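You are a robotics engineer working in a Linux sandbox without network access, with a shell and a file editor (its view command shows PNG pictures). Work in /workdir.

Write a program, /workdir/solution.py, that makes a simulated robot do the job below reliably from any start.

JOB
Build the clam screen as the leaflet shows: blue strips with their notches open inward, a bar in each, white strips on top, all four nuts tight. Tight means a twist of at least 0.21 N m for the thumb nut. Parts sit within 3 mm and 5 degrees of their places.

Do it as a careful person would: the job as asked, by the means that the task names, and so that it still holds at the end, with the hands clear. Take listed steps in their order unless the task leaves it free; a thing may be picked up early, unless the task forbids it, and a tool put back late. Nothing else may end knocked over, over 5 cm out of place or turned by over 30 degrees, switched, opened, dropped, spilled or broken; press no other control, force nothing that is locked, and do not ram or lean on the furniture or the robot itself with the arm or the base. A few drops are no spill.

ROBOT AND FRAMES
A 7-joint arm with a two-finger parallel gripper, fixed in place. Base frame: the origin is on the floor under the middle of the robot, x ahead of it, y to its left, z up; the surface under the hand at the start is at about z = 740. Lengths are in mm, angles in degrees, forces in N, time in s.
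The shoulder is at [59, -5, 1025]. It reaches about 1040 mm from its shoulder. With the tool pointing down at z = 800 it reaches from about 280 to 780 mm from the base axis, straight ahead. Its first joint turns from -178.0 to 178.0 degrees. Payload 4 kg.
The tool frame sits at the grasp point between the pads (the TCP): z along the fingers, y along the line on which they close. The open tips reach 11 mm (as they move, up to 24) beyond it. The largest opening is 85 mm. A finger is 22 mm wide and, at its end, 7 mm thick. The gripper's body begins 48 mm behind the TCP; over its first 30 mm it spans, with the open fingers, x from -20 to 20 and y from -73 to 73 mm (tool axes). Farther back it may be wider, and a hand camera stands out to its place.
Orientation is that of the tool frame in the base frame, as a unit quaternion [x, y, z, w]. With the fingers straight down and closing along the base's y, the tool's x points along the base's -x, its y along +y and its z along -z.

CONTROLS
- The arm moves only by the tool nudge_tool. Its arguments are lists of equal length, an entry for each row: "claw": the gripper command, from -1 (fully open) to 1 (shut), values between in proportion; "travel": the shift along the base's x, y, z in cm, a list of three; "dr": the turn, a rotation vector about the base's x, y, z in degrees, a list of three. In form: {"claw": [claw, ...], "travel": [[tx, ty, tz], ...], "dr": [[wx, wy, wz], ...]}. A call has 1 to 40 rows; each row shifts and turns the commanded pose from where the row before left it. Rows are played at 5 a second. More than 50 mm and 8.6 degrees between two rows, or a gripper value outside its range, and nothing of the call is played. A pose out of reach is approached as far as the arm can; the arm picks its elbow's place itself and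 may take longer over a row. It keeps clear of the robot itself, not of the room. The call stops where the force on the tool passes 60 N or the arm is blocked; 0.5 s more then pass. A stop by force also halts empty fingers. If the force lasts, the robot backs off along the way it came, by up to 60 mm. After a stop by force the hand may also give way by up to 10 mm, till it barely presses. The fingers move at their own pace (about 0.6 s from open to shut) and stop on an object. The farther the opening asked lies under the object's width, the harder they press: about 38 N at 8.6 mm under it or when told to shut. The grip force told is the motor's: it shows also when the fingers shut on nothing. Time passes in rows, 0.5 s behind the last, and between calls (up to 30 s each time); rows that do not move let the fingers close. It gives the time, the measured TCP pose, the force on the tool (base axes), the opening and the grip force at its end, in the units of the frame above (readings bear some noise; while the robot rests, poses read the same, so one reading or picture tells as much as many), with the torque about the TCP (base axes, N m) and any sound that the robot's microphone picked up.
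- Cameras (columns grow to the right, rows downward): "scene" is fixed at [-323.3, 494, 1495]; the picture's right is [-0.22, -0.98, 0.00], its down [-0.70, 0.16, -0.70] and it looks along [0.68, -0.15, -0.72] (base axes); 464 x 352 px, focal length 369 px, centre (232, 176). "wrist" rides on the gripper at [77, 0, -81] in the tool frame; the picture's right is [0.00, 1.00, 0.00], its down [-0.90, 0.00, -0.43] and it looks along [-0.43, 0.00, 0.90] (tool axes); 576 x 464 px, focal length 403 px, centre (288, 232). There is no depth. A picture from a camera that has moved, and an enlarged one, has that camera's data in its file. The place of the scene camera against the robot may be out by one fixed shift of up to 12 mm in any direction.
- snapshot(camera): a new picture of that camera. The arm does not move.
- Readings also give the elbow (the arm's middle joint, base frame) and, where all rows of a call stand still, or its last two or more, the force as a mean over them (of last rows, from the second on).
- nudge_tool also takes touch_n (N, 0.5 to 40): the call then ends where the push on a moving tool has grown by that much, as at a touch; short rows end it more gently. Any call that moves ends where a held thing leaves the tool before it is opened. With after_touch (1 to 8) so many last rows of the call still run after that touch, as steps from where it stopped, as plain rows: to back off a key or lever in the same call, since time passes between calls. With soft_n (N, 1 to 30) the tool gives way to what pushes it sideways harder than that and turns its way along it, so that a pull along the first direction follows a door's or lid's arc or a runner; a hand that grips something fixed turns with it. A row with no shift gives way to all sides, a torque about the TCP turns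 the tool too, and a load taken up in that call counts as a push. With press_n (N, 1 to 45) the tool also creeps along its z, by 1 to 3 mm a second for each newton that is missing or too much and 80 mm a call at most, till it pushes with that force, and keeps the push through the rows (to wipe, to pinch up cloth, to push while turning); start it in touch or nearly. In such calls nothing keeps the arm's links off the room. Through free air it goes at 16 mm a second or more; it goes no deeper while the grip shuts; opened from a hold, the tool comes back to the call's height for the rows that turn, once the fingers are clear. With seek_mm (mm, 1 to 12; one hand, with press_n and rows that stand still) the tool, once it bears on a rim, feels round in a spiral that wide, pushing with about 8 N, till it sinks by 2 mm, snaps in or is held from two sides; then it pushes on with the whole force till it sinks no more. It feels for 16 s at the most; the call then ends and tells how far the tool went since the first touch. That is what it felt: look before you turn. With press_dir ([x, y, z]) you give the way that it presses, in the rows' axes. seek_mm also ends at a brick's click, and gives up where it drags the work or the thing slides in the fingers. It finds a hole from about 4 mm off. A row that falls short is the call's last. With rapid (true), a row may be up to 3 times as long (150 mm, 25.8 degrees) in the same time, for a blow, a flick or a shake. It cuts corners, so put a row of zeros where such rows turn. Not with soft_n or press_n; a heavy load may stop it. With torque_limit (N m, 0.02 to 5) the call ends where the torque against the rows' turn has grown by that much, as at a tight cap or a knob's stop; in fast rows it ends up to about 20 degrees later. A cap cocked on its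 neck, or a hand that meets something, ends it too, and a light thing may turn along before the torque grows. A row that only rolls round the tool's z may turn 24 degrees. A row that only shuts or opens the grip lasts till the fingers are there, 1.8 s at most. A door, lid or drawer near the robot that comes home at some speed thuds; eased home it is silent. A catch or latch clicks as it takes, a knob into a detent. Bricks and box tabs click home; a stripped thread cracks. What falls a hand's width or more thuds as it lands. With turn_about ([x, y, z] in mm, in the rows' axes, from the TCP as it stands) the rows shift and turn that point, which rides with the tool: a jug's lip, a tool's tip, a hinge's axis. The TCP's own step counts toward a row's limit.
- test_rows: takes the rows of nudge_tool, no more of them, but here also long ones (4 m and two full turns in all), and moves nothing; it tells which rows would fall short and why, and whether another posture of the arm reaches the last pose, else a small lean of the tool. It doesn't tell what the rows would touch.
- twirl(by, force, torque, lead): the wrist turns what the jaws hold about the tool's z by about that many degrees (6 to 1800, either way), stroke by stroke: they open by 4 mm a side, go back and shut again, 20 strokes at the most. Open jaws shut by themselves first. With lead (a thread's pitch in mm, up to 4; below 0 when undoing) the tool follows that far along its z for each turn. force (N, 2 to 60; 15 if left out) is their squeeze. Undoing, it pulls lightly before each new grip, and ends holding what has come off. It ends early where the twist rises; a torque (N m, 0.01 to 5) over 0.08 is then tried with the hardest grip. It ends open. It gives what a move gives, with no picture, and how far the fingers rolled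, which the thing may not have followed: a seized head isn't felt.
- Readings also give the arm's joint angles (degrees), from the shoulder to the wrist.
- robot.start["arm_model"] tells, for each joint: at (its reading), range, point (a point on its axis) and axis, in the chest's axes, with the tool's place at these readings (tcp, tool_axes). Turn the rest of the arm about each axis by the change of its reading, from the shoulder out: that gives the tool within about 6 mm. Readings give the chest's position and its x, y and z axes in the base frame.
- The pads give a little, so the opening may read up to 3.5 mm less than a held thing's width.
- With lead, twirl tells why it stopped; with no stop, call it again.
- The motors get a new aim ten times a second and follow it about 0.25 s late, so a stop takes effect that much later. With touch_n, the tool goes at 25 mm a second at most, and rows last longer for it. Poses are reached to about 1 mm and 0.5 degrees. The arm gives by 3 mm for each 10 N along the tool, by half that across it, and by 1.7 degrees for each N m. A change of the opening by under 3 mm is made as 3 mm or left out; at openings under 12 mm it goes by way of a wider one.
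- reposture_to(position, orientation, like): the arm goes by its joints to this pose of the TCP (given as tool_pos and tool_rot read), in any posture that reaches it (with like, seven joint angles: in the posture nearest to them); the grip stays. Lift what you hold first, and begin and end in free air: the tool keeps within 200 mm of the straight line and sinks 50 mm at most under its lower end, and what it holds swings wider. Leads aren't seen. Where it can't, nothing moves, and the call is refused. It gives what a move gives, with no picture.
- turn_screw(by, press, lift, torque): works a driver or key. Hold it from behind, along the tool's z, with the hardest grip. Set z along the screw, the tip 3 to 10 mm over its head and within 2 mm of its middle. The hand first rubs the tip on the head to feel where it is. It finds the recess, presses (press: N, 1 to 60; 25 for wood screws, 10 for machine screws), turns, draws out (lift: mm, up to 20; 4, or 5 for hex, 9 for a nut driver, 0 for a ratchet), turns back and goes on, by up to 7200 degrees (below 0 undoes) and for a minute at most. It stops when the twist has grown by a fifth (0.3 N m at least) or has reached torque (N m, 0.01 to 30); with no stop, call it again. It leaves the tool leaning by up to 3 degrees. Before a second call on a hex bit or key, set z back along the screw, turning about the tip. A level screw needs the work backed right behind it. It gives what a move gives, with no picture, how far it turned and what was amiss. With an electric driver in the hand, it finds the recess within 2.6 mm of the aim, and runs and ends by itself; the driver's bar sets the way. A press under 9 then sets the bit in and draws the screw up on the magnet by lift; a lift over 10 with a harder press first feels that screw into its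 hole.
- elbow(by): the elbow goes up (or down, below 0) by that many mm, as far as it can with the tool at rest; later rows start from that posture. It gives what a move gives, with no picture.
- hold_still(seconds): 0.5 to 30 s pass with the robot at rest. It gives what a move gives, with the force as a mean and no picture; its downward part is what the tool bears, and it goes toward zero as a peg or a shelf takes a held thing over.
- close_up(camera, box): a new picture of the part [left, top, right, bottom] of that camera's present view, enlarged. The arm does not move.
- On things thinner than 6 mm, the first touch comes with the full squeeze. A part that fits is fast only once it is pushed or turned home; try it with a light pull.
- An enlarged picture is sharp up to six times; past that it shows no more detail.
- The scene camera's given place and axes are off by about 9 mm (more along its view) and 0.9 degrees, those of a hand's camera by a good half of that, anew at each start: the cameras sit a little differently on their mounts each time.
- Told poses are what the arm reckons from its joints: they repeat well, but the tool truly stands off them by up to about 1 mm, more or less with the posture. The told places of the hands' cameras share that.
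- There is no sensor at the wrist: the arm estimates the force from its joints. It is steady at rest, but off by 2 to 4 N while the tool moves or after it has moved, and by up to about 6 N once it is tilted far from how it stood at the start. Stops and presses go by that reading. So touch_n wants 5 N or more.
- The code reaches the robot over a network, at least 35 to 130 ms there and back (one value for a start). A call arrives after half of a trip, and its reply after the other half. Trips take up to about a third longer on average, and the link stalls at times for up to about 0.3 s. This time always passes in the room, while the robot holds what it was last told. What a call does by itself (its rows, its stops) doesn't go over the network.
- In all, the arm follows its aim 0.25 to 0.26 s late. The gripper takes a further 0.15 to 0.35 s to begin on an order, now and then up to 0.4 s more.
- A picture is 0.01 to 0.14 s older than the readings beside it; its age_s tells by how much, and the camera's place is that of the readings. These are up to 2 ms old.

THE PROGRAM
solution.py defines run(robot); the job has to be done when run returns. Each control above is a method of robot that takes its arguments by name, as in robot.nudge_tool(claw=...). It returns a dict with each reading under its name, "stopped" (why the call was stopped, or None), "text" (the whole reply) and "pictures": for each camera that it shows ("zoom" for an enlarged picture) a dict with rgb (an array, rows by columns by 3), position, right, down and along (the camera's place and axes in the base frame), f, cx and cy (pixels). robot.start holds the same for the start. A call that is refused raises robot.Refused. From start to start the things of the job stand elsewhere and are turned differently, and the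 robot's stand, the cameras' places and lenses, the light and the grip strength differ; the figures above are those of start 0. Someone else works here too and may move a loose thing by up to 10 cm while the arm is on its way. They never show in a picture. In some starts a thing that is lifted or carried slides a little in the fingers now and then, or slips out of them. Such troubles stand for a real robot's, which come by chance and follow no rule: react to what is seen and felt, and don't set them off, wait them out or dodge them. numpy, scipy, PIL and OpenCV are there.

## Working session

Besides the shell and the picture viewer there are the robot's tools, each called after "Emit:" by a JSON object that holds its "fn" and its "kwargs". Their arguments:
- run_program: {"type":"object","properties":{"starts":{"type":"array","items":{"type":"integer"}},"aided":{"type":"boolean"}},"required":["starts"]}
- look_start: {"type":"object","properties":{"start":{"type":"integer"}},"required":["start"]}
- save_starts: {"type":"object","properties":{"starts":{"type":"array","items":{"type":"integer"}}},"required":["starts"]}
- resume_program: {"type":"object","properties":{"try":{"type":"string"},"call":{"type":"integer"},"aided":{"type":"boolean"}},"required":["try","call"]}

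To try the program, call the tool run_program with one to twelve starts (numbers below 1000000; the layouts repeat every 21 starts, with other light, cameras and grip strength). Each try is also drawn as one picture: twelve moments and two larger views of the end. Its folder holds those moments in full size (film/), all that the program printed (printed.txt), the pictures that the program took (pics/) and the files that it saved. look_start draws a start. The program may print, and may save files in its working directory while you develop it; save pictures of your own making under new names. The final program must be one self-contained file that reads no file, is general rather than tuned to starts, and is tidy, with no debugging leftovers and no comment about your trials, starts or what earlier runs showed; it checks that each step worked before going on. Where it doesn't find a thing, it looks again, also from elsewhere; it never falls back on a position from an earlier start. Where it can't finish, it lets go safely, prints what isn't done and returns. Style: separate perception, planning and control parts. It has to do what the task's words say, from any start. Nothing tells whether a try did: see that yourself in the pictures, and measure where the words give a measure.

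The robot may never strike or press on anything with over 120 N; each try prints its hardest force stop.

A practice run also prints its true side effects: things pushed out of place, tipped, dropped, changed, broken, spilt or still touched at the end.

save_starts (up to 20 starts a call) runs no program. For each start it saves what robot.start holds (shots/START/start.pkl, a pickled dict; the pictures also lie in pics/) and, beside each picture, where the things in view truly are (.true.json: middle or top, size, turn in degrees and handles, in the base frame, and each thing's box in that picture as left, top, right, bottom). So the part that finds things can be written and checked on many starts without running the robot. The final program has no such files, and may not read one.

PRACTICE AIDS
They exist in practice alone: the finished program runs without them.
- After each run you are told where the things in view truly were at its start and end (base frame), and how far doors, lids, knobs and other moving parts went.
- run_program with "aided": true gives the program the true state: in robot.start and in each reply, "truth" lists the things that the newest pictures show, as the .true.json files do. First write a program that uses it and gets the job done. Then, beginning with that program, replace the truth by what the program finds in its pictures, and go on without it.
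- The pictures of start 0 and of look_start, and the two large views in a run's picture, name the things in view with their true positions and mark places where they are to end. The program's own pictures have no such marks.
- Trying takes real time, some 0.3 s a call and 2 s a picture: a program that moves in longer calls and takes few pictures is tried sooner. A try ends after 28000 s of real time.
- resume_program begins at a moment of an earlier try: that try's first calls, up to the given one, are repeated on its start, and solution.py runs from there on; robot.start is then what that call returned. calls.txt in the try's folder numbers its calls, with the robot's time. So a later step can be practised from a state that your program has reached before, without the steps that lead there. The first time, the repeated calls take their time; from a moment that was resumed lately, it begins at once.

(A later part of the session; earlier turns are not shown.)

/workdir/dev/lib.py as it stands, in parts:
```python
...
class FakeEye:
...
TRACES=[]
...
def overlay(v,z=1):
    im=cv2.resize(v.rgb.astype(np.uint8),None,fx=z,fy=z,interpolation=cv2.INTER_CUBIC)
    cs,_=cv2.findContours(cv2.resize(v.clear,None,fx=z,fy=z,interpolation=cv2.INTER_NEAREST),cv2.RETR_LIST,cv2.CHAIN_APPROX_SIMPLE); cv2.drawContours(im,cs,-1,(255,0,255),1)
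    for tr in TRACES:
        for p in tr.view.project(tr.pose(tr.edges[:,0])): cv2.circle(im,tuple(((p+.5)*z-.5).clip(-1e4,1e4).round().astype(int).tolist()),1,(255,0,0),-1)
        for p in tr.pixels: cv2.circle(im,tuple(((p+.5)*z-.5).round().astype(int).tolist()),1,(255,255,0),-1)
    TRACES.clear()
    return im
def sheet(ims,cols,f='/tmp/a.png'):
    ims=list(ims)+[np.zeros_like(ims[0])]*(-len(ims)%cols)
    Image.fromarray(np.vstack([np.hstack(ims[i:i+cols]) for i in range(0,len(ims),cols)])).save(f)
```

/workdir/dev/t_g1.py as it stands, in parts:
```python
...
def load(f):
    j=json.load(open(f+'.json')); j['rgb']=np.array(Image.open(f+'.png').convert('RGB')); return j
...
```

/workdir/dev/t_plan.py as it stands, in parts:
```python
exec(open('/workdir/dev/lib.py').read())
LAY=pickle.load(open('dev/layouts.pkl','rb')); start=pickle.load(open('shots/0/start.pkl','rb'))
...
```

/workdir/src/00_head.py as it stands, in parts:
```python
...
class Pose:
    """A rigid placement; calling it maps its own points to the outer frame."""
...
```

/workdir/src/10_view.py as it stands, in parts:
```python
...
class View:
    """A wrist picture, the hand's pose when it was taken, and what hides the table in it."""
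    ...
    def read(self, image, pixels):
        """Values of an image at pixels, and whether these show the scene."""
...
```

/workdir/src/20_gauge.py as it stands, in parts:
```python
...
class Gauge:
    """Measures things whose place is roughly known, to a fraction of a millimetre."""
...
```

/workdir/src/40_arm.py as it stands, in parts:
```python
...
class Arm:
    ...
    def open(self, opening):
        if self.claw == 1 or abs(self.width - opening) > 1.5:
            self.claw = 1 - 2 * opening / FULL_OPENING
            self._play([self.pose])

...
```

```bash
cd /workdir && grep -v '\. nudge' runs/011_start6/log.txt | cut -c1-170 | head -120; grep -n -A28 'fit bar' runs/011_start6/log.txt | cut -c1-200
```

```text
    0.0 c0    > get_bearings
    0.0 c0     > survey 0
    6.4 c2      . elbow 0 {'by': 150} [1.5, 556.8, 1290.7] F [1.2, 1.8, -0.3] w 85.2 q [70, 17, -43, 55, 18, 79, -10]  {'out of reach, approached as far as the arm can': 
    9.9 c5      . elbow 0 {'by': 150} [269.7, 519.3, 1289.9] F [-0.6, 1.1, 0.5] w 85.2 q [47, 15, -33, 56, 13, 77, -7]  {'out of reach, approached as far as the arm can':
   30.9 c22     . elbow 0 {'by': 150} [274.4, 401.4, 1200.1] F [0.1, 2.7, 0.3] w 85.2 q [42, 17, -31, 61, 10, 97, -7]  {'out of reach, approached as far as the arm can': 
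   35.0 c25     . elbow 0 {'by': 150} [12.7, 452.6, 1200.3] F [1.5, 0.6, 2.1] w 85.2 q [77, 17, -29, 61, 9, 96, -7]  {'out of reach, approached as far as the arm can': 'r
   35.0 c26    > calibrate
   35.0 c26     > find_frame
   44.6 c28      = frame pic12 [614.61 457.87 740.   119.48   0.     0.  ]
   46.9 c30     = calibrate pic13 [620.07 462.47 740.   119.62   0.     0.  ]
   46.9 c30       mount [-1.75 -8.57 -0.31 -0.11  0.18 -0.2 ]
   50.9 c32     = calibrate pic14 [613.93 460.66 740.   119.4    0.     0.  ]
   50.9 c32       mount [-3.48 -1.19  0.15  0.09  0.09 -0.01]
   52.6 c34     = calibrate pic15 [614.22 460.59 740.   119.29   0.     0.  ]
   52.6 c34       mount [-3.49 -0.92  0.21  0.21  0.1   0.06]
   59.2 c36     = calibrate pic16 [614.08 460.53 740.   119.33   0.     0.  ]
   59.2 c36       mount [-3.33 -1.06  0.24  0.17  0.08  0.02]
   60.8 c38     = calibrate pic17 [614.02 460.47 740.   119.35   0.     0.  ]
   60.8 c38       mount [-3.29 -1.19  0.22  0.14  0.08 -0.01]
   60.8 c38     leaflet [735.75 576.75 740.    46.13   0.     0.  ] [('bar', 0.94), ('bar', 0.94), ('bar', 0.93), ('bar', 0.93), ('bar', 0.93), ('bar', 0.93), ('bar', 0.9
   60.8 c38     nuts [array([558.6 , 263.93, 740.  ]), array([482.85, 320.68, 740.  ]), array([555.85, 184.43, 740.  ]), array([474.85, 248.68, 740.  ])]
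   60.8 c38   > bring_frame_in_reach
   60.8 c38    > clear_or_draw
   60.8 c38     = frame_move pic17 [[526.02 356.47 740.   134.35   0.     0.  ],[nut[558.6  263.93 740.     0.     0.     0.  ]w0,nut[482.85 320.68 740.     0.     0.    
   60.8 c38     > pick nut None nut[558.6  263.93 740.     0.     0.     0.  ]w0
   60.8 c38      > find nut None nut[558.6  263.93 740.     0.     0.     0.  ]w0
   60.8 c38       = grasp pic17 [nut[558.6  263.93 740.     0.     0.     0.  ]w0,pick[ 0.    0.   27.57][-0. -0.  0.] o44]
   86.8 c40       . elbow 0 {'by': 150} [596.8, 223.4, 955.9] F [1.1, 1.6, 1.8] w 85.2 q [6, 48, -23, 55, 2, 84, 107]  {'out of reach, approached as far as the arm can': 
   86.8 c41      = grasp pic18 [nut[558.03 265.05 740.     0.     0.     0.  ]w0,pick[ 0.    0.   27.57][-0. -0.  0.] o44]
   94.1 c45      = part pic19 [557.67 264.49 740.    30.    -0.     0.  ]
  107.5 c53     > set_down [526.02 356.47 740.   134.35   0.     0.  ]
  116.3 c57    > clear_or_draw
  116.3 c57     = frame_move pic19 [[526.02 356.47 740.   134.35   0.     0.  ],[nut[482.85 320.68 740.     0.     0.     0.  ]w0,nut[555.53 185.05 740.     0.     0.    
  116.3 c57     > pick nut None nut[482.85 320.68 740.     0.     0.     0.  ]w0
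  116.3 c57      > find nut None nut[482.85 320.68 740.     0.     0.     0.  ]w0
  116.3 c57       = grasp pic19 [nut[482.85 320.68 740.     0.     0.     0.  ]w0,pick[ 0.    0.   27.57][-0. -0.  0.] o44]
  124.9 c60      = grasp pic20 [nut[482.43 320.76 740.     0.     0.     0.  ]w0,pick[ 0.    0.   27.57][-0. -0.  0.] o44]
  130.7 c64      = part pic21 [481.91 320.87 740.    30.    -0.     0.  ]
  137.2 c68     > set_down [526.02 356.47 740.   134.35   0.     0.  ]
  148.1 c72    > clear_or_draw
  148.1 c72     = frame_move pic21 [[526.02 356.47 740.   134.35   0.     0.  ],[nut[555.68 184.01 740.     0.     0.     0.  ]w0]]
  148.1 c72     > pick nut None nut[555.68 184.01 740.     0.     0.     0.  ]w0
  148.1 c72      > find nut None nut[555.68 184.01 740.     0.     0.     0.  ]w0
  148.1 c72       = grasp pic21 [nut[555.68 184.01 740.     0.     0.     0.  ]w0,pick[ 0.    0.   27.57][-0. -0.  0.] o44]
  158.0 c75      = grasp pic22 [nut[556.09 184.89 740.     0.     0.     0.  ]w0,pick[ 0.    0.   27.57][-0. -0.  0.] o44]
  164.6 c79      = part pic23 [555.61 184.63 740.    30.    -0.     0.  ]
  171.1 c83     > set_down [526.02 356.47 740.   134.35   0.     0.  ]
  180.1 c87    > clear_or_draw
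  180.1 c87     = frame_move pic23 [[526.02 356.47 740.   134.35   0.     0.  ],[nut[474.84 249.14 740.     0.     0.     0.  ]w0]]
  180.1 c87     > pick nut None nut[474.84 249.14 740.     0.     0.     0.  ]w0
  180.1 c87      > find nut None nut[474.84 249.14 740.     0.     0.     0.  ]w0
  180.1 c87       = grasp pic23 [nut[474.84 249.14 740.     0.     0.     0.  ]w0,pick[ 0.    0.   27.57][-0. -0.  0.] o44]
  188.0 c90      = grasp pic24 [nut[475.15 249.   740.     0.     0.     0.  ]w0,pick[ 0.    0.   27.57][-0. -0.  0.] o44]
  193.4 c94      = part pic25 [472.74 247.01 740.    30.    -0.     0.  ]
  206.5 c102    > set_down [526.02 356.47 740.   134.35   0.     0.  ]
  215.5 c106   > clear_or_draw
  215.5 c106    = frame_move pic25 [[526.02 356.47 740.   134.35   0.     0.  ],[]]
  215.5 c106    > find_frame
  221.5 c109     = frame pic26 [614.21 460.61 740.   119.37   0.     0.  ]
  239.8 c116    > find_frame
  244.5 c119     = frame pic27 [526.29 358.99 740.   134.14   0.     0.  ]
  244.5 c119  > fit blue[ 0. 85. 20.  0.  0.  0.]w1
  244.5 c119   > fetch_and_seat blue[ 0. 85. 20.  0.  0.  0.]w1
  244.5 c119    > pick blue blue[ 0. 85. 20.  0.  0.  0.]w1
  244.5 c119     > find blue blue[ 0. 85. 20.  0.  0.  0.]w1 None
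  244.5 c119      = grasp pic27 [blue[728.88 267.35 740.    45.5    0.     0.  ]w0,pick[69.44  0.   24.97][-0. -0.  0.] o40]
  248.2 c121      = wall_side pic28 1
  248.2 c121     = grasp pic28 [blue[727.   266.24 740.    45.63   0.     0.  ]w1,pick[69.44  0.   24.97][-0. -0.  0.] o40]
  255.9 c125     = part pic29 [ 727.09  266.1   740.08 -134.52    0.      0.  ]
  268.5 c133    > line_up
  272.6 c135      = part pic30 [515.01 312.76 808.3  -45.18  -0.63  -0.07]
  272.6 c135     = gauge_held pic30 None
  272.6 c135       grip [69.75 -0.17 24.75] [-0.33 -0.71 -0.09]
  272.6 c135     = frame pic30 [526.03 358.68 740.   134.19   0.     0.  ]
  272.6 c135    > seat_strip
  272.6 c135     > hover 61.50
  281.3 c140     = lower_held pic30 50.14
  281.3 c141      = part pic31 [465.24 299.31 790.1  -45.74  -0.12   0.25]
  281.3 c141     = gauge_held pic31 None
  281.3 c141       grip [69.77 -0.16 24.81] [-0.26 -0.75 -0.21]
  283.2 c142     = lower_held pic31 40.85
  283.2 c142    !! TROUBLE seat_strip pic31 the strip binds on the studs
  283.2 c142   > recover the strip binds on the studs
  284.6 c143   > fetch_and_seat blue[ 0. 85. 20.  0.  0.  0.]w1
  284.6 c143    > line_up
  286.3 c145      = part pic32 [514.27 311.86 808.05 -45.74  -0.55  -0.02]
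  286.3 c145     = gauge_held pic32 None
  286.3 c145       grip [69.89 -0.05 25.15] [-0.24 -1.2  -0.28]
  286.3 c145     = frame pic32 [526.07 358.96 740.   134.12   0.     0.  ]
  286.3 c145    > seat_strip
  286.3 c145     > hover 61.50
  291.8 c148     = lower_held pic32 49.71
  291.8 c149      = part pic33 [464.37 299.92 790.02 -45.91   0.41   0.11]
  291.8 c149     = gauge_held pic33 None
  291.8 c149       grip [69.84 -0.1  25.11] [-0.15 -0.86 -0.31]
  294.3 c150     = lower_held pic33 19.79
  298.0 c153     > inspect blue[  0.  85.  20. 180.   0.   0.]w-1
  307.2 c155      . elbow 0 {'by': 150} [419.4, 131.3, 961.7] F [1.7, 1.1, -0.9] w 36.4 q [-27, 17, -14, 126, -57, 52, 130]  {'out of reach, approached as far as the arm 
  309.0 c157      = frame pic34 [526.48 358.84 740.   134.12   0.     0.  ]
  309.0 c157  > fit blue[  0. -85.  20.   0.   0.   0.]w-1
  309.0 c157   > fetch_and_seat blue[  0. -85.  20.   0.   0.   0.]w-1
  309.0 c157    > pick blue blue[  0. -85.  20.   0.   0.   0.]w-1
  309.0 c157     > find blue blue[  0. -85.  20.   0.   0.   0.]w-1 None
  309.0 c157      = grasp pic34 [blue[839.54 259.58 740.    44.88   0.     0.  ]w0,pick[68.54  0.   24.31][ -0. -14.   0.] o40]
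  313.1 c159      = wall_side pic35 -1
  313.1 c159     = grasp pic35 [blue[836.68 259.39 740.    44.88   0.     0.  ]w-1,pick[68.54  0.   24.31][ -0. -14.   0.] o40]
  323.1 c163     = part pic36 [ 837.57  258.73  739.87 -135.11    0.      0.  ]
  336.0 c171    > line_up
  340.0 c173      = part pic37 [573.47 367.92 806.37 -45.48  -0.28   0.25]
  340.0 c173     = gauge_held pic37 None
  340.0 c173       grip [68.13 -0.21 26.9 ] [ -0.48 -14.35  -0.04]
  340.0 c173     = frame pic37 [526.08 358.66 740.   134.22   0.     0.  ]
  340.0 c173    > seat_strip
  340.0 c173     > hover 61.50
  350.4 c179     = lower_held pic37 50.79
  350.4 c180      = part pic38 [587.61 417.63 790.2  -45.95  -0.3    0.04]
  350.4 c180     = gauge_held pic38 None
  350.4 c180       grip [68.12 -0.15 26.96] [ -0.42 -14.43  -0.08]
  353.1 c181     = lower_held pic38 18.87
  357.4 c184     > inspect blue[  0. -85.  20. 180.   0.   0.]w1
265:  365.2 c188  > fit bar[-108.5    0.    25.    90.     0.     0. ]w0
266-  365.2 c188   > fetch_and_seat bar[-108.5    0.    25.    90.     0.     0. ]w0
267-  365.2 c188    > pick bar bar[-108.5    0.    25.    90.     0.     0. ]w0
268-  365.2 c188     > find bar bar[-108.5    0.    25.    90.     0.     0. ]w0 None
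269-  365.2 c188      = grasp pic39 [bar[357.68 581.63 745.    62.12   0.     0.  ]w0,pick[18.04  0.   21.97][-0. -0.  0.] o20]
270-  366.8 c189      . nudge 11  [534.7, 279.8, 958.2] F [0.6, -0.7, 1.7] w 85.2 q [-16, 99, -134, 102, -86, -94, 175]  {'out of reach, approached as far as the arm can': 'row 1 (row 1: joint 7 at it
271-  366.8 c189     !! TROUBLE find pic39 the arm fell short of its goal
272-  366.8 c189   > recover the arm fell short of its goal
273-  366.8 c189   > fetch_and_seat bar[-108.5    0.    25.    90.     0.     0. ]w0
274-  366.8 c189    > pick bar bar[-108.5    0.    25.    90.     0.     0. ]w0
275-  366.8 c189     > find bar bar[-108.5    0.    25.    90.     0.     0. ]w0 None
276-  366.8 c189      = grasp pic39 [bar[357.68 581.63 745.    62.12   0.     0.  ]w0,pick[18.04  0.   21.97][-0. -0.  0.] o20]
277-  367.8 c190      . nudge 10  [533.6, 284.2, 957.2] F [1.6, 0.1, 1.8] w 84.8 q [-16, 98, -134, 101, -86, -94, 176]  {'out of reach, approached as far as the arm can': 'row 1 (row 1: joint 7 at its
278-  367.8 c190     !! TROUBLE find pic39 the arm fell short of its goal
279-  367.8 c190   > recover the arm fell short of its goal
280-  367.8 c190   > fetch_and_seat bar[-108.5    0.    25.    90.     0.     0. ]w0
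281-  367.8 c190    > pick bar bar[-108.5    0.    25.    90.     0.     0. ]w0
282-  367.8 c190     > find bar bar[-108.5    0.    25.    90.     0.     0. ]w0 None
283-  367.8 c190      = grasp pic39 [bar[357.68 581.63 745.    62.12   0.     0.  ]w0,pick[18.04  0.   21.97][-0. -0.  0.] o20]
284-  368.9 c191      . nudge 10  [532.1, 287.2, 956.3] F [0.6, -0.7, 0.5] w 85.2 q [-15, 98, -134, 101, -86, -95, 175]  {'out of reach, approached as far as the arm can': 'row 1 (row 1: joint 7 at it
285-  368.9 c191     !! TROUBLE find pic39 the arm fell short of its goal
286-  368.9 c191   > recover the arm fell short of its goal
287-  368.9 c191   > fetch_and_seat bar[-108.5    0.    25.    90.     0.     0. ]w0
288-  368.9 c191    > pick bar bar[-108.5    0.    25.    90.     0.     0. ]w0
289-  368.9 c191     > find bar bar[-108.5    0.    25.    90.     0.     0. ]w0 None
290-  368.9 c191      = grasp pic39 [bar[357.68 581.63 745.    62.12   0.     0.  ]w0,pick[18.04  0.   21.97][-0. -0.  0.] o20]
291-  369.9 c192      . nudge 10  [531.1, 289.7, 956.5] F [0.1, 0.4, -0.3] w 84.8 q [-15, 98, -133, 101, -86, -94, 175]  {'out of reach, approached as far as the arm can': 'row 1 (row 1: joint 7 at it
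292-  369.9 c192     !! TROUBLE find pic39 the arm fell short of its goal
293-  369.9 c192   > recover the arm fell short of its goal
```

```bash
cd /workdir && grep -E '\. (nudge|elbow)|> (inspect|pick|line_up|hover|seat|set_down)' runs/011_start6/log.txt | sed -n '20,175p' | sed -e 's/  */ /g' | cut -c1-150
```

```text
 59.2 c35 . nudge 29 [637.8, 288.4, 845.2] F [0.6, 1.0, 0.7] w 85.2 q [18, 58, -21, 53, 19, 72, 93] 
 60.8 c37 . nudge 4 [639.6, 285.7, 855.9] F [0.6, 1.4, 2.8] w 85.2 q [13, 61, -26, 46, 13, 78, 100] 
 60.8 c38 > pick nut None nut[558.6 263.93 740. 0. 0. 0. ]w0
 85.6 c39 . nudge 6 [597.0, 223.2, 956.0] F [0.6, 1.9, 1.5] w 85.2 q [3, 49, -30, 55, 8, 84, 104] 
 86.8 c40 . elbow 0 {'by': 150} [596.8, 223.4, 955.9] F [1.1, 1.6, 1.8] w 85.2 q [6, 48, -23, 55, 2, 84, 107] {'out of reach, approached as far as the
 91.2 c42 . nudge 16 [558.5, 264.2, 845.2] F [1.6, 0.9, 2.7] w 85.2 q [33, 45, 9, 77, -8, 58, 8] 
 92.7 c43 . nudge 1 [558.5, 264.2, 845.2] F [1.6, 0.9, 2.7] w 43.9 q [33, 45, 9, 77, -8, 58, 8] 
 94.1 c44 . nudge 4 [557.6, 265.1, 793.9] F [1.1, 0.5, 0.4] w 43.9 q [33, 49, 9, 80, -8, 52, 8] 
 96.0 c46 . nudge 5 [557.4, 264.5, 785.7] F [0.5, 0.9, 2.4] w 43.9 q [32, 50, 8, 80, -8, 51, 9] 
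 97.7 c47 . nudge 5 [558.2, 264.3, 785.4] F [-0.3, 0.1, 1.4] w 43.9 q [32, 50, 8, 80, -8, 51, 8] 
 99.3 c48 . nudge 5 [557.8, 264.2, 785.1] F [0.0, 1.4, 1.7] w 43.9 q [32, 50, 8, 80, -8, 51, 8] 
 100.9 c49 . nudge 5 [557.5, 264.8, 786.2] F [-1.5, 0.0, 3.0] w 43.9 q [32, 50, 8, 80, -8, 51, 8] 
 102.6 c50 . nudge 5 [557.6, 264.4, 785.4] F [-0.5, 0.7, 3.1] w 43.9 q [32, 50, 8, 80, -8, 50, 8] 
 103.9 c51 . nudge 3 {'touch_n': 8.0} [557.7, 264.7, 768.1] F [-0.2, -0.6, 2.8] w 43.9 q [32, 51, 8, 81, -8, 48, 8] 
 105.9 c52 . nudge 1 [557.7, 264.7, 768.1] F [-0.1, -0.6, 2.8] w 27.9 q [32, 51, 8, 81, -8, 48, 8] 
 107.5 c53 . nudge 5 [557.6, 264.8, 798.5] F [-1.3, 0.7, -0.4] w 27.9 q [32, 49, 8, 80, -8, 52, 8] 
 107.5 c53 > set_down [526.02 356.47 740. 134.35 0. 0. ]
 111.2 c54 . nudge 12 [695.1, 77.8, 793.4] F [0.9, -0.4, 2.3] w 27.9 q [8, 58, 3, 58, -3, 63, 47] 
 113.8 c55 . nudge 10 {'touch_n': 8.0} [695.7, 77.7, 768.0] F [-1.3, 0.9, 4.4] w 27.9 q [8, 60, 3, 59, -3, 60, 47] 
 114.9 c56 . nudge 1 [695.8, 77.9, 765.8] F [0.3, 1.7, 1.3] w 38.0 q [8, 61, 3, 59, -3, 60, 47] 
 116.3 c57 . nudge 4 [695.7, 77.9, 796.4] F [0.5, 1.6, 1.1] w 38.0 q [8, 58, 3, 58, -2, 63, 46] 
 116.3 c57 > pick nut None nut[482.85 320.68 740. 0. 0. 0. ]w0
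 123.3 c58 . nudge 13 [450.0, 274.1, 956.5] F [0.0, -0.3, 0.9] w 38.0 q [30, 19, -2, 103, -7, 44, 25] 
 124.9 c59 . nudge 1 [450.1, 274.1, 956.4] F [-0.1, -0.3, 1.0] w 84.8 q [30, 19, -2, 103, -7, 44, 25] 
 127.3 c61 . nudge 6 [482.0, 320.6, 844.4] F [1.8, 0.7, 1.7] w 85.2 q [41, 41, 6, 85, -5, 54, -3] 
 129.2 c62 . nudge 1 [481.9, 320.6, 844.6] F [1.9, 0.9, 1.9] w 43.9 q [41, 41, 6, 86, -5, 54, -3] 
 130.7 c63 . nudge 4 [482.2, 321.0, 793.7] F [0.8, -0.9, 1.7] w 44.5 q [40, 46, 6, 88, -6, 47, -3] 
 132.4 c65 . nudge 5 [482.6, 320.9, 785.7] F [0.7, 1.0, 1.4] w 43.9 q [40, 46, 5, 88, -6, 46, -2] 
 133.9 c66 . nudge 4 {'touch_n': 8.0} [483.0, 320.8, 768.0] F [0.4, 1.2, 2.9] w 43.9 q [40, 48, 5, 88, -6, 44, -2] 
 135.6 c67 . nudge 1 [482.8, 321.4, 767.6] F [-0.9, -0.3, 1.5] w 27.2 q [40, 48, 5, 88, -6, 44, -2] 
 137.2 c68 . nudge 5 [482.1, 320.6, 797.9] F [2.1, 0.1, 1.9] w 27.2 q [41, 45, 7, 88, -7, 47, -1] 
 137.2 c68 > set_down [526.02 356.47 740. 134.35 0. 0. ]
 142.7 c69 . nudge 21 [120.5, 687.7, 794.6] F [0.2, 2.1, 0.8] w 27.2 q [84, 67, -4, 38, 4, 74, -2] 
 145.5 c70 . nudge 10 {'touch_n': 8.0} [120.7, 688.4, 767.7] F [2.1, 1.3, 6.3] w 27.2 q [84, 69, -4, 40, 4, 71, -2] 
 146.7 c71 . nudge 1 [120.8, 687.5, 765.0] F [-0.1, 1.0, 2.3] w 38.4 q [84, 69, -4, 40, 4, 71, -2] 
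 148.1 c72 . nudge 4 [121.0, 687.8, 795.2] F [1.1, -1.0, -3.0] w 38.4 q [84, 67, -4, 39, 4, 74, -2] 
 148.1 c72 > pick nut None nut[555.68 184.01 740. 0. 0. 0. ]w0
 156.5 c73 . nudge 25 [553.3, 126.6, 955.8] F [1.9, 3.1, 1.0] w 38.4 q [-4, 30, -14, 86, -8, 61, 80] 
 158.0 c74 . nudge 1 [553.4, 126.8, 955.8] F [1.9, 3.1, 0.9] w 85.2 q [-3, 30, -14, 86, -8, 61, 80] 
 161.2 c76 . nudge 10 [555.7, 185.3, 844.9] F [-0.3, 1.2, 2.1] w 85.2 q [24, 41, 7, 86, -6, 54, 14] 
 163.1 c77 . nudge 1 [555.7, 185.3, 845.1] F [-0.2, 1.2, 2.0] w 43.6 q [24, 41, 7, 86, -6, 54, 14] 
 164.6 c78 . nudge 4 [556.2, 184.6, 793.3] F [0.8, 0.3, 0.5] w 43.6 q [24, 46, 6, 88, -6, 46, 14] 
 166.3 c80 . nudge 5 [555.7, 184.8, 785.4] F [0.8, 2.0, 0.5] w 43.6 q [24, 46, 6, 88, -6, 46, 15] 
 167.7 c81 . nudge 3 {'touch_n': 8.0} [556.0, 184.7, 768.0] F [-0.8, 0.5, 0.4] w 43.6 q [24, 48, 6, 88, -6, 44, 15] 
 169.4 c82 . nudge 1 [555.7, 184.6, 768.0] F [-1.1, 0.3, 0.6] w 27.6 q [24, 48, 6, 89, -6, 44, 15] 
 171.1 c83 . nudge 5 [556.0, 184.6, 798.3] F [1.2, 1.6, 0.1] w 27.6 q [24, 45, 6, 88, -6, 48, 14] 
 171.1 c83 > set_down [526.02 356.47 740. 134.35 0. 0. ]
 175.0 c84 . nudge 13 [749.7, 12.3, 793.6] F [1.2, 1.9, 0.6] w 27.6 q [2, 67, 3, 39, -3, 74, 46] 
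 177.6 c85 . nudge 10 {'touch_n': 8.0} [750.3, 12.6, 768.0] F [-0.3, 0.9, 4.7] w 27.6 q [2, 69, 3, 40, -3, 72, 46] 
 178.7 c86 . nudge 1 [749.5, 12.5, 765.1] F [-0.1, 0.6, 1.7] w 38.4 q [2, 69, 3, 40, -3, 71, 46] 
 180.1 c87 . nudge 4 [749.7, 12.4, 795.8] F [0.7, 0.1, 2.3] w 38.4 q [2, 67, 3, 39, -3, 74, 46] 
 180.1 c87 > pick nut None nut[474.84 249.14 740. 0. 0. 0. ]w0
 186.6 c88 . nudge 15 [437.2, 205.9, 956.1] F [1.9, 1.7, 0.1] w 38.4 q [22, 13, -3, 111, -7, 42, 26] 
 188.0 c89 . nudge 1 [437.3, 205.9, 956.0] F [1.8, 1.8, 0.1] w 84.8 q [22, 13, -3, 111, -7, 42, 26] 
 190.3 c91 . nudge 5 [474.8, 249.5, 845.2] F [-0.3, 2.1, 0.2] w 84.8 q [35, 36, 6, 96, -5, 48, 3] 
 192.0 c92 . nudge 1 [474.8, 249.5, 845.1] F [-0.3, 2.0, 0.2] w 44.5 q [35, 36, 6, 96, -5, 48, 3] 
 193.4 c93 . nudge 4 [475.2, 248.6, 793.4] F [-0.2, 1.0, 1.0] w 44.5 q [34, 41, 5, 98, -6, 41, 4] 
 195.2 c95 . nudge 5 [473.1, 247.7, 785.7] F [-0.2, -0.5, 1.0] w 44.5 q [34, 42, 6, 98, -5, 40, 4] 
 196.9 c96 . nudge 5 [472.6, 246.2, 786.0] F [-0.1, 1.9, 2.6] w 44.5 q [34, 42, 5, 99, -6, 40, 4] 
 198.5 c97 . nudge 5 [473.0, 247.4, 785.0] F [-0.3, 0.9, 3.0] w 44.5 q [34, 42, 5, 99, -5, 40, 4] 
 200.2 c98 . nudge 5 [472.3, 246.7, 785.9] F [1.5, -0.1, -0.9] w 44.5 q [34, 42, 5, 99, -5, 40, 4] 
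 201.8 c99 . nudge 5 [472.5, 247.6, 785.1] F [0.5, 2.6, 1.0] w 44.5 q [34, 42, 5, 99, -5, 39, 4] 
 203.2 c100 . nudge 3 {'touch_n': 8.0} [472.4, 247.2, 767.9] F [0.8, 0.4, 2.0] w 44.5 q [34, 44, 5, 100, -6, 37, 4] 
 204.9 c101 . nudge 1 [472.3, 247.1, 767.9] F [0.8, 0.4, 2.0] w 27.6 q [34, 44, 5, 100, -6, 37, 4] 
 206.5 c102 . nudge 5 [473.0, 247.0, 798.4] F [1.1, -1.7, -0.9] w 27.6 q [34, 40, 5, 99, -5, 41, 4] 
 206.5 c102 > set_down [526.02 356.47 740. 134.35 0. 0. ]
 210.4 c103 . nudge 13 [683.4, 144.0, 793.7] F [-2.1, 0.3, -0.8] w 27.6 q [17, 59, 10, 58, -9, 64, 5] 
 213.1 c104 . nudge 10 {'touch_n': 8.0} [684.0, 144.2, 768.0] F [-0.2, -0.9, 3.4] w 27.6 q [17, 61, 9, 59, -10, 61, 6] 
 214.1 c105 . nudge 1 [683.5, 144.6, 765.4] F [1.0, -1.0, 0.2] w 38.4 q [17, 61, 9, 59, -10, 61, 6] 
 215.5 c106 . nudge 4 [683.6, 144.7, 796.1] F [0.3, 0.7, 0.3] w 38.4 q [17, 58, 10, 58, -9, 64, 5] 
 220.1 c107 . nudge 14 [567.4, 426.8, 1057.5] F [-1.0, -1.2, 0.4] w 38.4 q [44, 40, 8, 48, -4, 77, -5] 
 221.5 c108 . nudge 1 [567.4, 426.7, 1057.4] F [-1.1, -1.2, 0.4] w 85.2 q [44, 40, 8, 48, -4, 77, -5] 
 223.9 c110 . nudge 1 [567.4, 426.7, 1057.4] F [-1.0, -1.2, 0.4] w 46.4 q [44, 40, 8, 48, -4, 77, -5] 
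 227.5 c111 . nudge 15 [539.1, 418.4, 809.9] F [0.7, 0.8, 0.1] w 46.4 q [36, 58, -11, 58, 10, 65, 72] 
 230.1 c112 . nudge 10 {'touch_n': 8.0} [539.8, 418.8, 770.1] F [0.3, -0.4, -1.2] w 46.4 q [37, 60, -9, 60, 9, 60, 73] 
 232.0 c113 . nudge 1 [539.5, 418.5, 769.9] F [-0.8, -1.0, -1.0] w 30.0 q [37, 60, -9, 60, 9, 60, 73] 
 236.7 c114 . nudge 20 [465.6, 298.2, 770.9] F [1.6, 4.1, 3.0] w 29.6 q [28, 46, -14, 94, 15, 41, 85] 
 238.3 c115 . nudge 1 [465.5, 298.0, 770.9] F [0.8, 2.5, 1.6] w 46.4 q [28, 46, -14, 94, 15, 41, 85] 
 239.8 c116 . nudge 4 [465.6, 298.1, 810.5] F [-0.4, 1.9, 0.4] w 46.4 q [27, 43, -15, 93, 14, 46, 86] 
 243.2 c117 . nudge 14 [494.4, 307.2, 1139.4] F [0.3, -0.9, 1.4] w 46.4 q [30, 20, -3, 66, -5, 80, 22] 
 244.5 c118 . nudge 1 [494.4, 307.2, 1139.3] F [0.3, -0.9, 1.5] w 85.2 q [30, 20, -3, 66, -5, 80, 22] 
 244.5 c119 > pick blue blue[ 0. 85. 20. 0. 0. 0.]w1
 248.2 c120 . nudge 13 [675.6, 289.8, 955.5] F [0.0, 1.0, 0.9] w 85.2 q [38, 50, 19, 49, -3, 73, -52] 
 252.8 c122 . nudge 17 [678.8, 216.8, 845.1] F [0.8, 1.6, 1.0] w 85.2 q [30, 60, 32, 50, -28, 76, -140] 
 254.5 c123 . nudge 1 [678.9, 216.9, 845.1] F [0.9, 1.5, 1.0] w 40.4 q [30, 60, 32, 50, -28, 76, -140] 
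 255.9 c124 . nudge 4 [678.2, 216.7, 790.5] F [0.8, 0.1, -0.5] w 40.4 q [31, 63, 31, 54, -29, 70, -139] 
 257.7 c126 . nudge 5 [678.9, 216.4, 782.9] F [0.5, 0.9, 1.7] w 40.4 q [31, 64, 31, 54, -29, 69, -139] 
 259.4 c127 . nudge 5 [677.8, 216.6, 783.0] F [0.1, -0.2, 1.1] w 40.4 q [31, 63, 31, 55, -30, 68, -139] 
 261.0 c128 . nudge 5 [678.6, 216.5, 783.3] F [0.4, 0.6, 1.2] w 40.4 q [30, 64, 31, 53, -29, 70, -139] 
 262.6 c129 . nudge 5 [678.2, 217.0, 782.5] F [-1.2, 1.3, 1.7] w 40.4 q [31, 64, 31, 54, -29, 69, -139] 
 264.2 c130 . nudge 5 [678.5, 216.1, 784.0] F [1.0, 1.2, 2.7] w 40.4 q [31, 63, 31, 55, -29, 68, -139] 
 265.7 c131 . nudge 4 {'touch_n': 8.0} [678.6, 216.1, 763.9] F [-1.3, 1.5, 1.3] w 40.4 q [31, 65, 30, 55, -30, 66, -138] 
 266.9 c132 . nudge 1 [678.7, 216.1, 764.3] F [-1.7, 0.6, 1.1] w 22.0 q [31, 65, 30, 55, -30, 66, -139] 
 268.5 c133 . nudge 5 [678.4, 216.4, 793.7] F [-0.4, 0.9, -1.2] w 22.0 q [31, 63, 31, 54, -29, 70, -140] 
 268.5 c133 > line_up
 272.6 c134 . nudge 17 [563.7, 263.5, 833.9] F [-0.2, 0.7, 1.7] w 22.0 q [34, 47, 13, 77, -11, 58, -65] 
 272.6 c135 > seat_strip
 272.6 c135 > hover 61.50
 274.6 c136 . nudge 6 [513.8, 248.4, 826.4] F [-0.5, 0.9, 2.1] w 22.0 q [36, 42, 12, 89, -12, 50, -65] 
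 276.2 c137 . nudge 5 [513.5, 249.9, 826.2] F [-0.7, 0.9, 1.7] w 22.0 q [36, 42, 13, 89, -12, 51, -66] 
 277.9 c138 . nudge 5 [513.5, 249.0, 825.8] F [1.0, 1.9, -0.4] w 22.0 q [36, 42, 12, 89, -12, 50, -65] 
 279.5 c139 . nudge 5 [513.6, 249.5, 826.1] F [1.9, 0.5, 0.8] w 22.0 q [36, 42, 12, 89, -12, 50, -65] 
 281.3 c140 . nudge 6 {'touch_n': 8.0} [513.6, 249.2, 815.0] F [1.0, 0.2, 1.8] w 22.0 q [36, 43, 12, 90, -12, 49, -65] 
 283.2 c142 . nudge 8 {'touch_n': 8.0} [514.0, 249.8, 805.7] F [-0.9, 0.0, 1.8] w 22.0 q [36, 44, 12, 90, -12, 48, -65] stopped in row 5: the force on
 284.6 c143 . nudge 4 [513.6, 250.2, 845.2] F [-0.6, -0.7, -1.5] w 22.0 q [36, 40, 13, 88, -11, 53, -66] 
 284.6 c143 > line_up
 286.3 c144 . nudge 5 [562.7, 262.0, 833.9] F [0.7, 1.5, 0.4] w 22.0 q [34, 47, 13, 77, -11, 58, -65] 
 286.3 c145 > seat_strip
 286.3 c145 > hover 61.50
 288.3 c146 . nudge 6 [514.7, 250.0, 826.9] F [-1.8, 1.4, 1.6] w 22.0 q [35, 42, 12, 88, -12, 51, -65] 
 289.9 c147 . nudge 5 [513.3, 249.6, 826.7] F [0.2, 1.4, -0.1] w 22.0 q [35, 42, 12, 89, -12, 51, -65] 
 291.8 c148 . nudge 6 {'touch_n': 8.0} [513.1, 249.5, 814.8] F [0.5, 0.4, -0.2] w 22.0 q [35, 43, 12, 89, -12, 50, -64] 
 294.3 c150 . nudge 8 {'touch_n': 8.0} [513.6, 249.6, 784.3] F [0.0, 0.1, 2.6] w 22.0 q [35, 46, 11, 90, -13, 46, -64] 
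 295.3 c151 . nudge 2 {'touch_n': 8.0} [513.2, 249.5, 784.3] F [2.0, 1.0, 3.0] w 22.0 q [35, 46, 11, 91, -13, 45, -64] 
 296.6 c152 . nudge 1 [512.5, 248.3, 783.0] F [0.1, -1.0, -0.3] w 36.4 q [34, 46, 11, 90, -13, 46, -63] 
 298.0 c153 . nudge 4 [512.4, 248.6, 828.6] F [0.5, 0.7, 0.4] w 36.4 q [35, 42, 12, 89, -12, 52, -64] 
 298.0 c153 > inspect blue[ 0. 85. 20. 180. 0. 0.]w-1
 303.2 c154 . nudge 21 [419.3, 131.0, 961.4] F [0.1, 1.2, -0.2] w 36.4 q [-68, 46, -83, 125, 8, 28, 64] 
 307.2 c155 . elbow 0 {'by': 150} [419.4, 131.3, 961.7] F [1.7, 1.1, -0.9] w 36.4 q [-27, 17, -14, 126, -57, 52, 130] {'out of reach, approached as fa
 309.0 c156 . nudge 1 [419.4, 131.2, 961.8] F [1.8, 1.0, -0.8] w 85.2 q [-27, 17, -14, 126, -57, 52, 130] 
 309.0 c157 > pick blue blue[ 0. -85. 20. 0. 0. 0.]w-1
 313.1 c158 . nudge 16 [728.3, 311.0, 923.5] F [1.0, -1.8, 1.3] w 85.2 q [33, 55, -10, 53, -134, -63, 98] 
 320.4 c160 . nudge 30 [788.0, 210.1, 845.5] F [1.0, 0.2, 0.5] w 85.2 q [5, 69, -36, 33, -151, -71, 22] 
 321.7 c161 . nudge 1 [788.1, 210.0, 845.9] F [0.9, 0.1, 0.6] w 40.0 q [5, 69, -36, 33, -151, -71, 22] 
 323.1 c162 . nudge 4 [788.1, 211.8, 789.5] F [0.1, 0.0, 1.6] w 40.0 q [5, 72, -34, 37, -152, -64, 22] 
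 324.9 c164 . nudge 5 [789.0, 209.9, 782.4] F [1.8, 1.0, 2.2] w 40.0 q [4, 72, -34, 38, -151, -62, 21] 
 326.5 c165 . nudge 5 [789.3, 210.6, 782.9] F [-0.9, -0.4, 2.3] w 40.0 q [4, 73, -35, 36, -152, -64, 22] 
 328.1 c166 . nudge 5 [788.8, 210.2, 781.8] F [0.2, 0.6, 0.5] w 40.0 q [4, 73, -35, 37, -151, -63, 22] 
 329.8 c167 . nudge 5 [788.4, 210.7, 781.9] F [2.1, 2.2, 1.7] w 40.0 q [4, 73, -35, 38, -151, -63, 22] 
 331.5 c168 . nudge 5 [789.3, 210.4, 782.9] F [0.8, -0.1, 1.9] w 40.0 q [4, 73, -35, 36, -151, -64, 22] 
 332.9 c169 . nudge 4 {'touch_n': 8.0} [789.1, 210.8, 764.6] F [1.0, 1.0, 2.4] w 40.0 q [4, 74, -35, 37, -150, -62, 21] 
 334.4 c170 . nudge 1 [790.5, 210.0, 766.2] F [1.9, -0.1, 3.1] w 22.0 q [4, 74, -35, 37, -150, -62, 21] 
 336.0 c171 . nudge 5 [789.6, 210.2, 794.5] F [0.1, 0.8, -0.4] w 22.0 q [5, 72, -34, 36, -153, -65, 22] 
 336.0 c171 > line_up
 340.0 c172 . nudge 17 [620.5, 319.5, 833.8] F [1.2, 0.2, -2.1] w 22.0 q [8, 69, -52, 46, -146, -81, 93] 
 340.0 c173 > seat_strip
 340.0 c173 > hover 61.50
 342.1 c174 . nudge 6 [634.5, 369.5, 828.4] F [1.8, 1.8, -0.1] w 22.0 q [17, 74, -52, 30, -145, -87, 94] 
 343.7 c175 . nudge 5 [634.6, 368.7, 828.5] F [-0.4, 2.1, 2.6] w 22.0 q [17, 75, -52, 29, -145, -88, 95] 
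 345.3 c176 . nudge 5 [634.0, 369.1, 828.1] F [0.1, 2.2, -1.5] w 22.0 q [17, 75, -52, 29, -144, -88, 95] 
 346.9 c177 . nudge 5 [634.4, 369.0, 828.2] F [1.5, 1.2, -0.3] w 22.0 q [16, 74, -53, 31, -144, -87, 94] 
 348.6 c178 . nudge 5 [634.6, 369.0, 829.2] F [-1.3, 1.5, 1.5] w 22.0 q [17, 75, -53, 29, -144, -88, 94] 
 350.4 c179 . nudge 6 {'touch_n': 8.0} [634.6, 368.9, 817.9] F [1.8, -0.5, 0.1] w 22.0 q [17, 75, -50, 30, -146, -86, 95] 
 353.1 c181 . nudge 9 {'touch_n': 8.0} [634.4, 369.4, 786.1] F [-0.4, 1.0, 1.9] w 22.0 q [16, 77, -50, 32, -146, -83, 95] 
 354.3 c182 . nudge 3 {'touch_n': 8.0} [634.7, 369.6, 786.0] F [-1.1, -0.4, 3.6] w 22.0 q [17, 77, -50, 32, -146, -83, 95] 
 356.0 c183 . nudge 1 [634.7, 369.5, 785.9] F [0.5, 0.9, 0.8] w 36.4 q [17, 77, -50, 32, -146, -83, 95] 
 357.4 c184 . nudge 4 [634.9, 370.2, 830.4] F [1.4, 0.2, 0.1] w 36.4 q [18, 74, -51, 29, -146, -88, 95] 
 357.4 c184 > inspect blue[ 0. -85. 20. 180. 0. 0.]w1
 362.6 c185 . nudge 21 [542.7, 250.4, 959.8] F [0.9, -0.1, 0.6] w 36.4 q [-31, 88, -117, 105, -96, -72, 175] 
 363.6 c186 . elbow 0 {'by': 150} [542.7, 250.4, 959.8] F [0.8, -0.1, 0.5] w 36.4 q [-31, 88, -117, 105, -96, -72, 175] {'out of reach, approached as 
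 365.2 c187 . nudge 1 [543.0, 250.3, 959.8] F [0.4, 0.1, 1.0] w 84.8 q [-31, 88, -117, 105, -96, -72, 175] 
 365.2 c188 > pick bar bar[-108.5 0. 25. 90. 0. 0. ]w0
 366.8 c189 . nudge 11 [534.7, 279.8, 958.2] F [0.6, -0.7, 1.7] w 85.2 q [-16, 99, -134, 102, -86, -94, 175] {'out of reach, approached as far as the 
 366.8 c189 > pick bar bar[-108.5 0. 25. 90. 0. 0. ]w0
 367.8 c190 . nudge 10 [533.6, 284.2, 957.2] F [1.6, 0.1, 1.8] w 84.8 q [-16, 98, -134, 101, -86, -94, 176] {'out of reach, approached as far as the a
 367.8 c190 > pick bar bar[-108.5 0. 25. 90. 0. 0. ]w0
```

```bash
cd /workdir && cat >> dev/lib.py <<'EOF'

import json,io
class _U(pickle.Unpickler):
    def find_class(s,m,n): return globals()[n] if n in ('Pose','Part','Grasp') else super().find_class(m,n)
def unp(b): return _U(io.BytesIO(b)).load()
def show(p): return np.r_[p.p,Rotation.from_matrix(p.R).as_euler('ZYX',degrees=True)]
class Run:
    def __init__(s,d):
        s.d=glob.glob(f'/workdir/runs/{d}*')[0]; s.log=pickle.load(open(s.d+'/log.pkl','rb')); s.files=[f for f in sorted(glob.glob(s.d+'/pics/*wrist.png'),key=lambda f:int(f.split('/')[-1].split('_')[0])) if not f.split('/')[-1].startswith('000')]
        s.files=s.files[len(s.files)-len(s.log['views']):]
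    def view(s,k):
        m=s.log['views'][k]; f=s.files[k-1]; j=json.load(open(f[:-4]+'.json')); j['rgb']=np.array(Image.open(f).convert('RGB'))
        e=FakeEye(); e.nominal=Pose(*m['eye'][0]); e.mount=Pose(*m['eye'][1]); e.offset=m['eye'][2]; e.table_colour=m['table']
        return View(j,e,Pose(*m['reading']),m['width'])
    def calls(s,k=None): return [(n,i,unp(b)) for n,i,b in s.log['rec'] if k is None or i==k]
    def state(s,k):
        c=s.log['views'][k]['call']; return unp([b for n,cc,b in s.log['check'] if cc<=c][-1])
EOF
cat > dev/rep.py <<'EOF'
# rep.py run cols pic... : replays the gauge calls on these pictures
exec(open('/workdir/dev/lib.py').read())
R=Run(sys.argv[1]); ims=[]
for k in map(int,sys.argv[3:]):
    v=R.view(k); keep=[]
    for n,_,(a,kw) in R.calls(k):
        try: r=getattr(Gauge(v),n)(*a,**kw); print(k,n,show(r) if isinstance(r,Pose) else r,end=' ')
        except Trouble as e: print(k,n,'TROUBLE',e,end=' ')
        print([(int(t.in_sight.sum()),int(t.found.sum())) for t in TRACES]); keep+=TRACES; TRACES.clear()
    TRACES[:]=keep; im=overlay(v); cv2.putText(im,str(k),(8,455),0,.7,(255,255,255),2); ims.append(im)
sheet(ims,int(sys.argv[2]))
EOF
python3 dev/rep.py 011_start6 3 16 30 31 34 37 39
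```

```text
30 part [515.01 312.76 808.3  -45.18  -0.63  -0.07] [(77, 77)]
30 frame [526.03 358.68 740.   134.19   0.     0.  ] [(133, 130)]
31 part [465.24 299.31 790.1  -45.74  -0.12   0.25] [(79, 79)]
34 frame [526.48 358.84 740.   134.12   0.     0.  ] [(325, 322)]
37 part [573.47 367.92 806.37 -45.48  -0.28   0.25] [(75, 75)]
37 frame [526.08 358.66 740.   134.22   0.     0.  ] [(116, 114)]
39 frame [526.26 358.59 740.   134.13   0.     0.  ] [(310, 310)]
```

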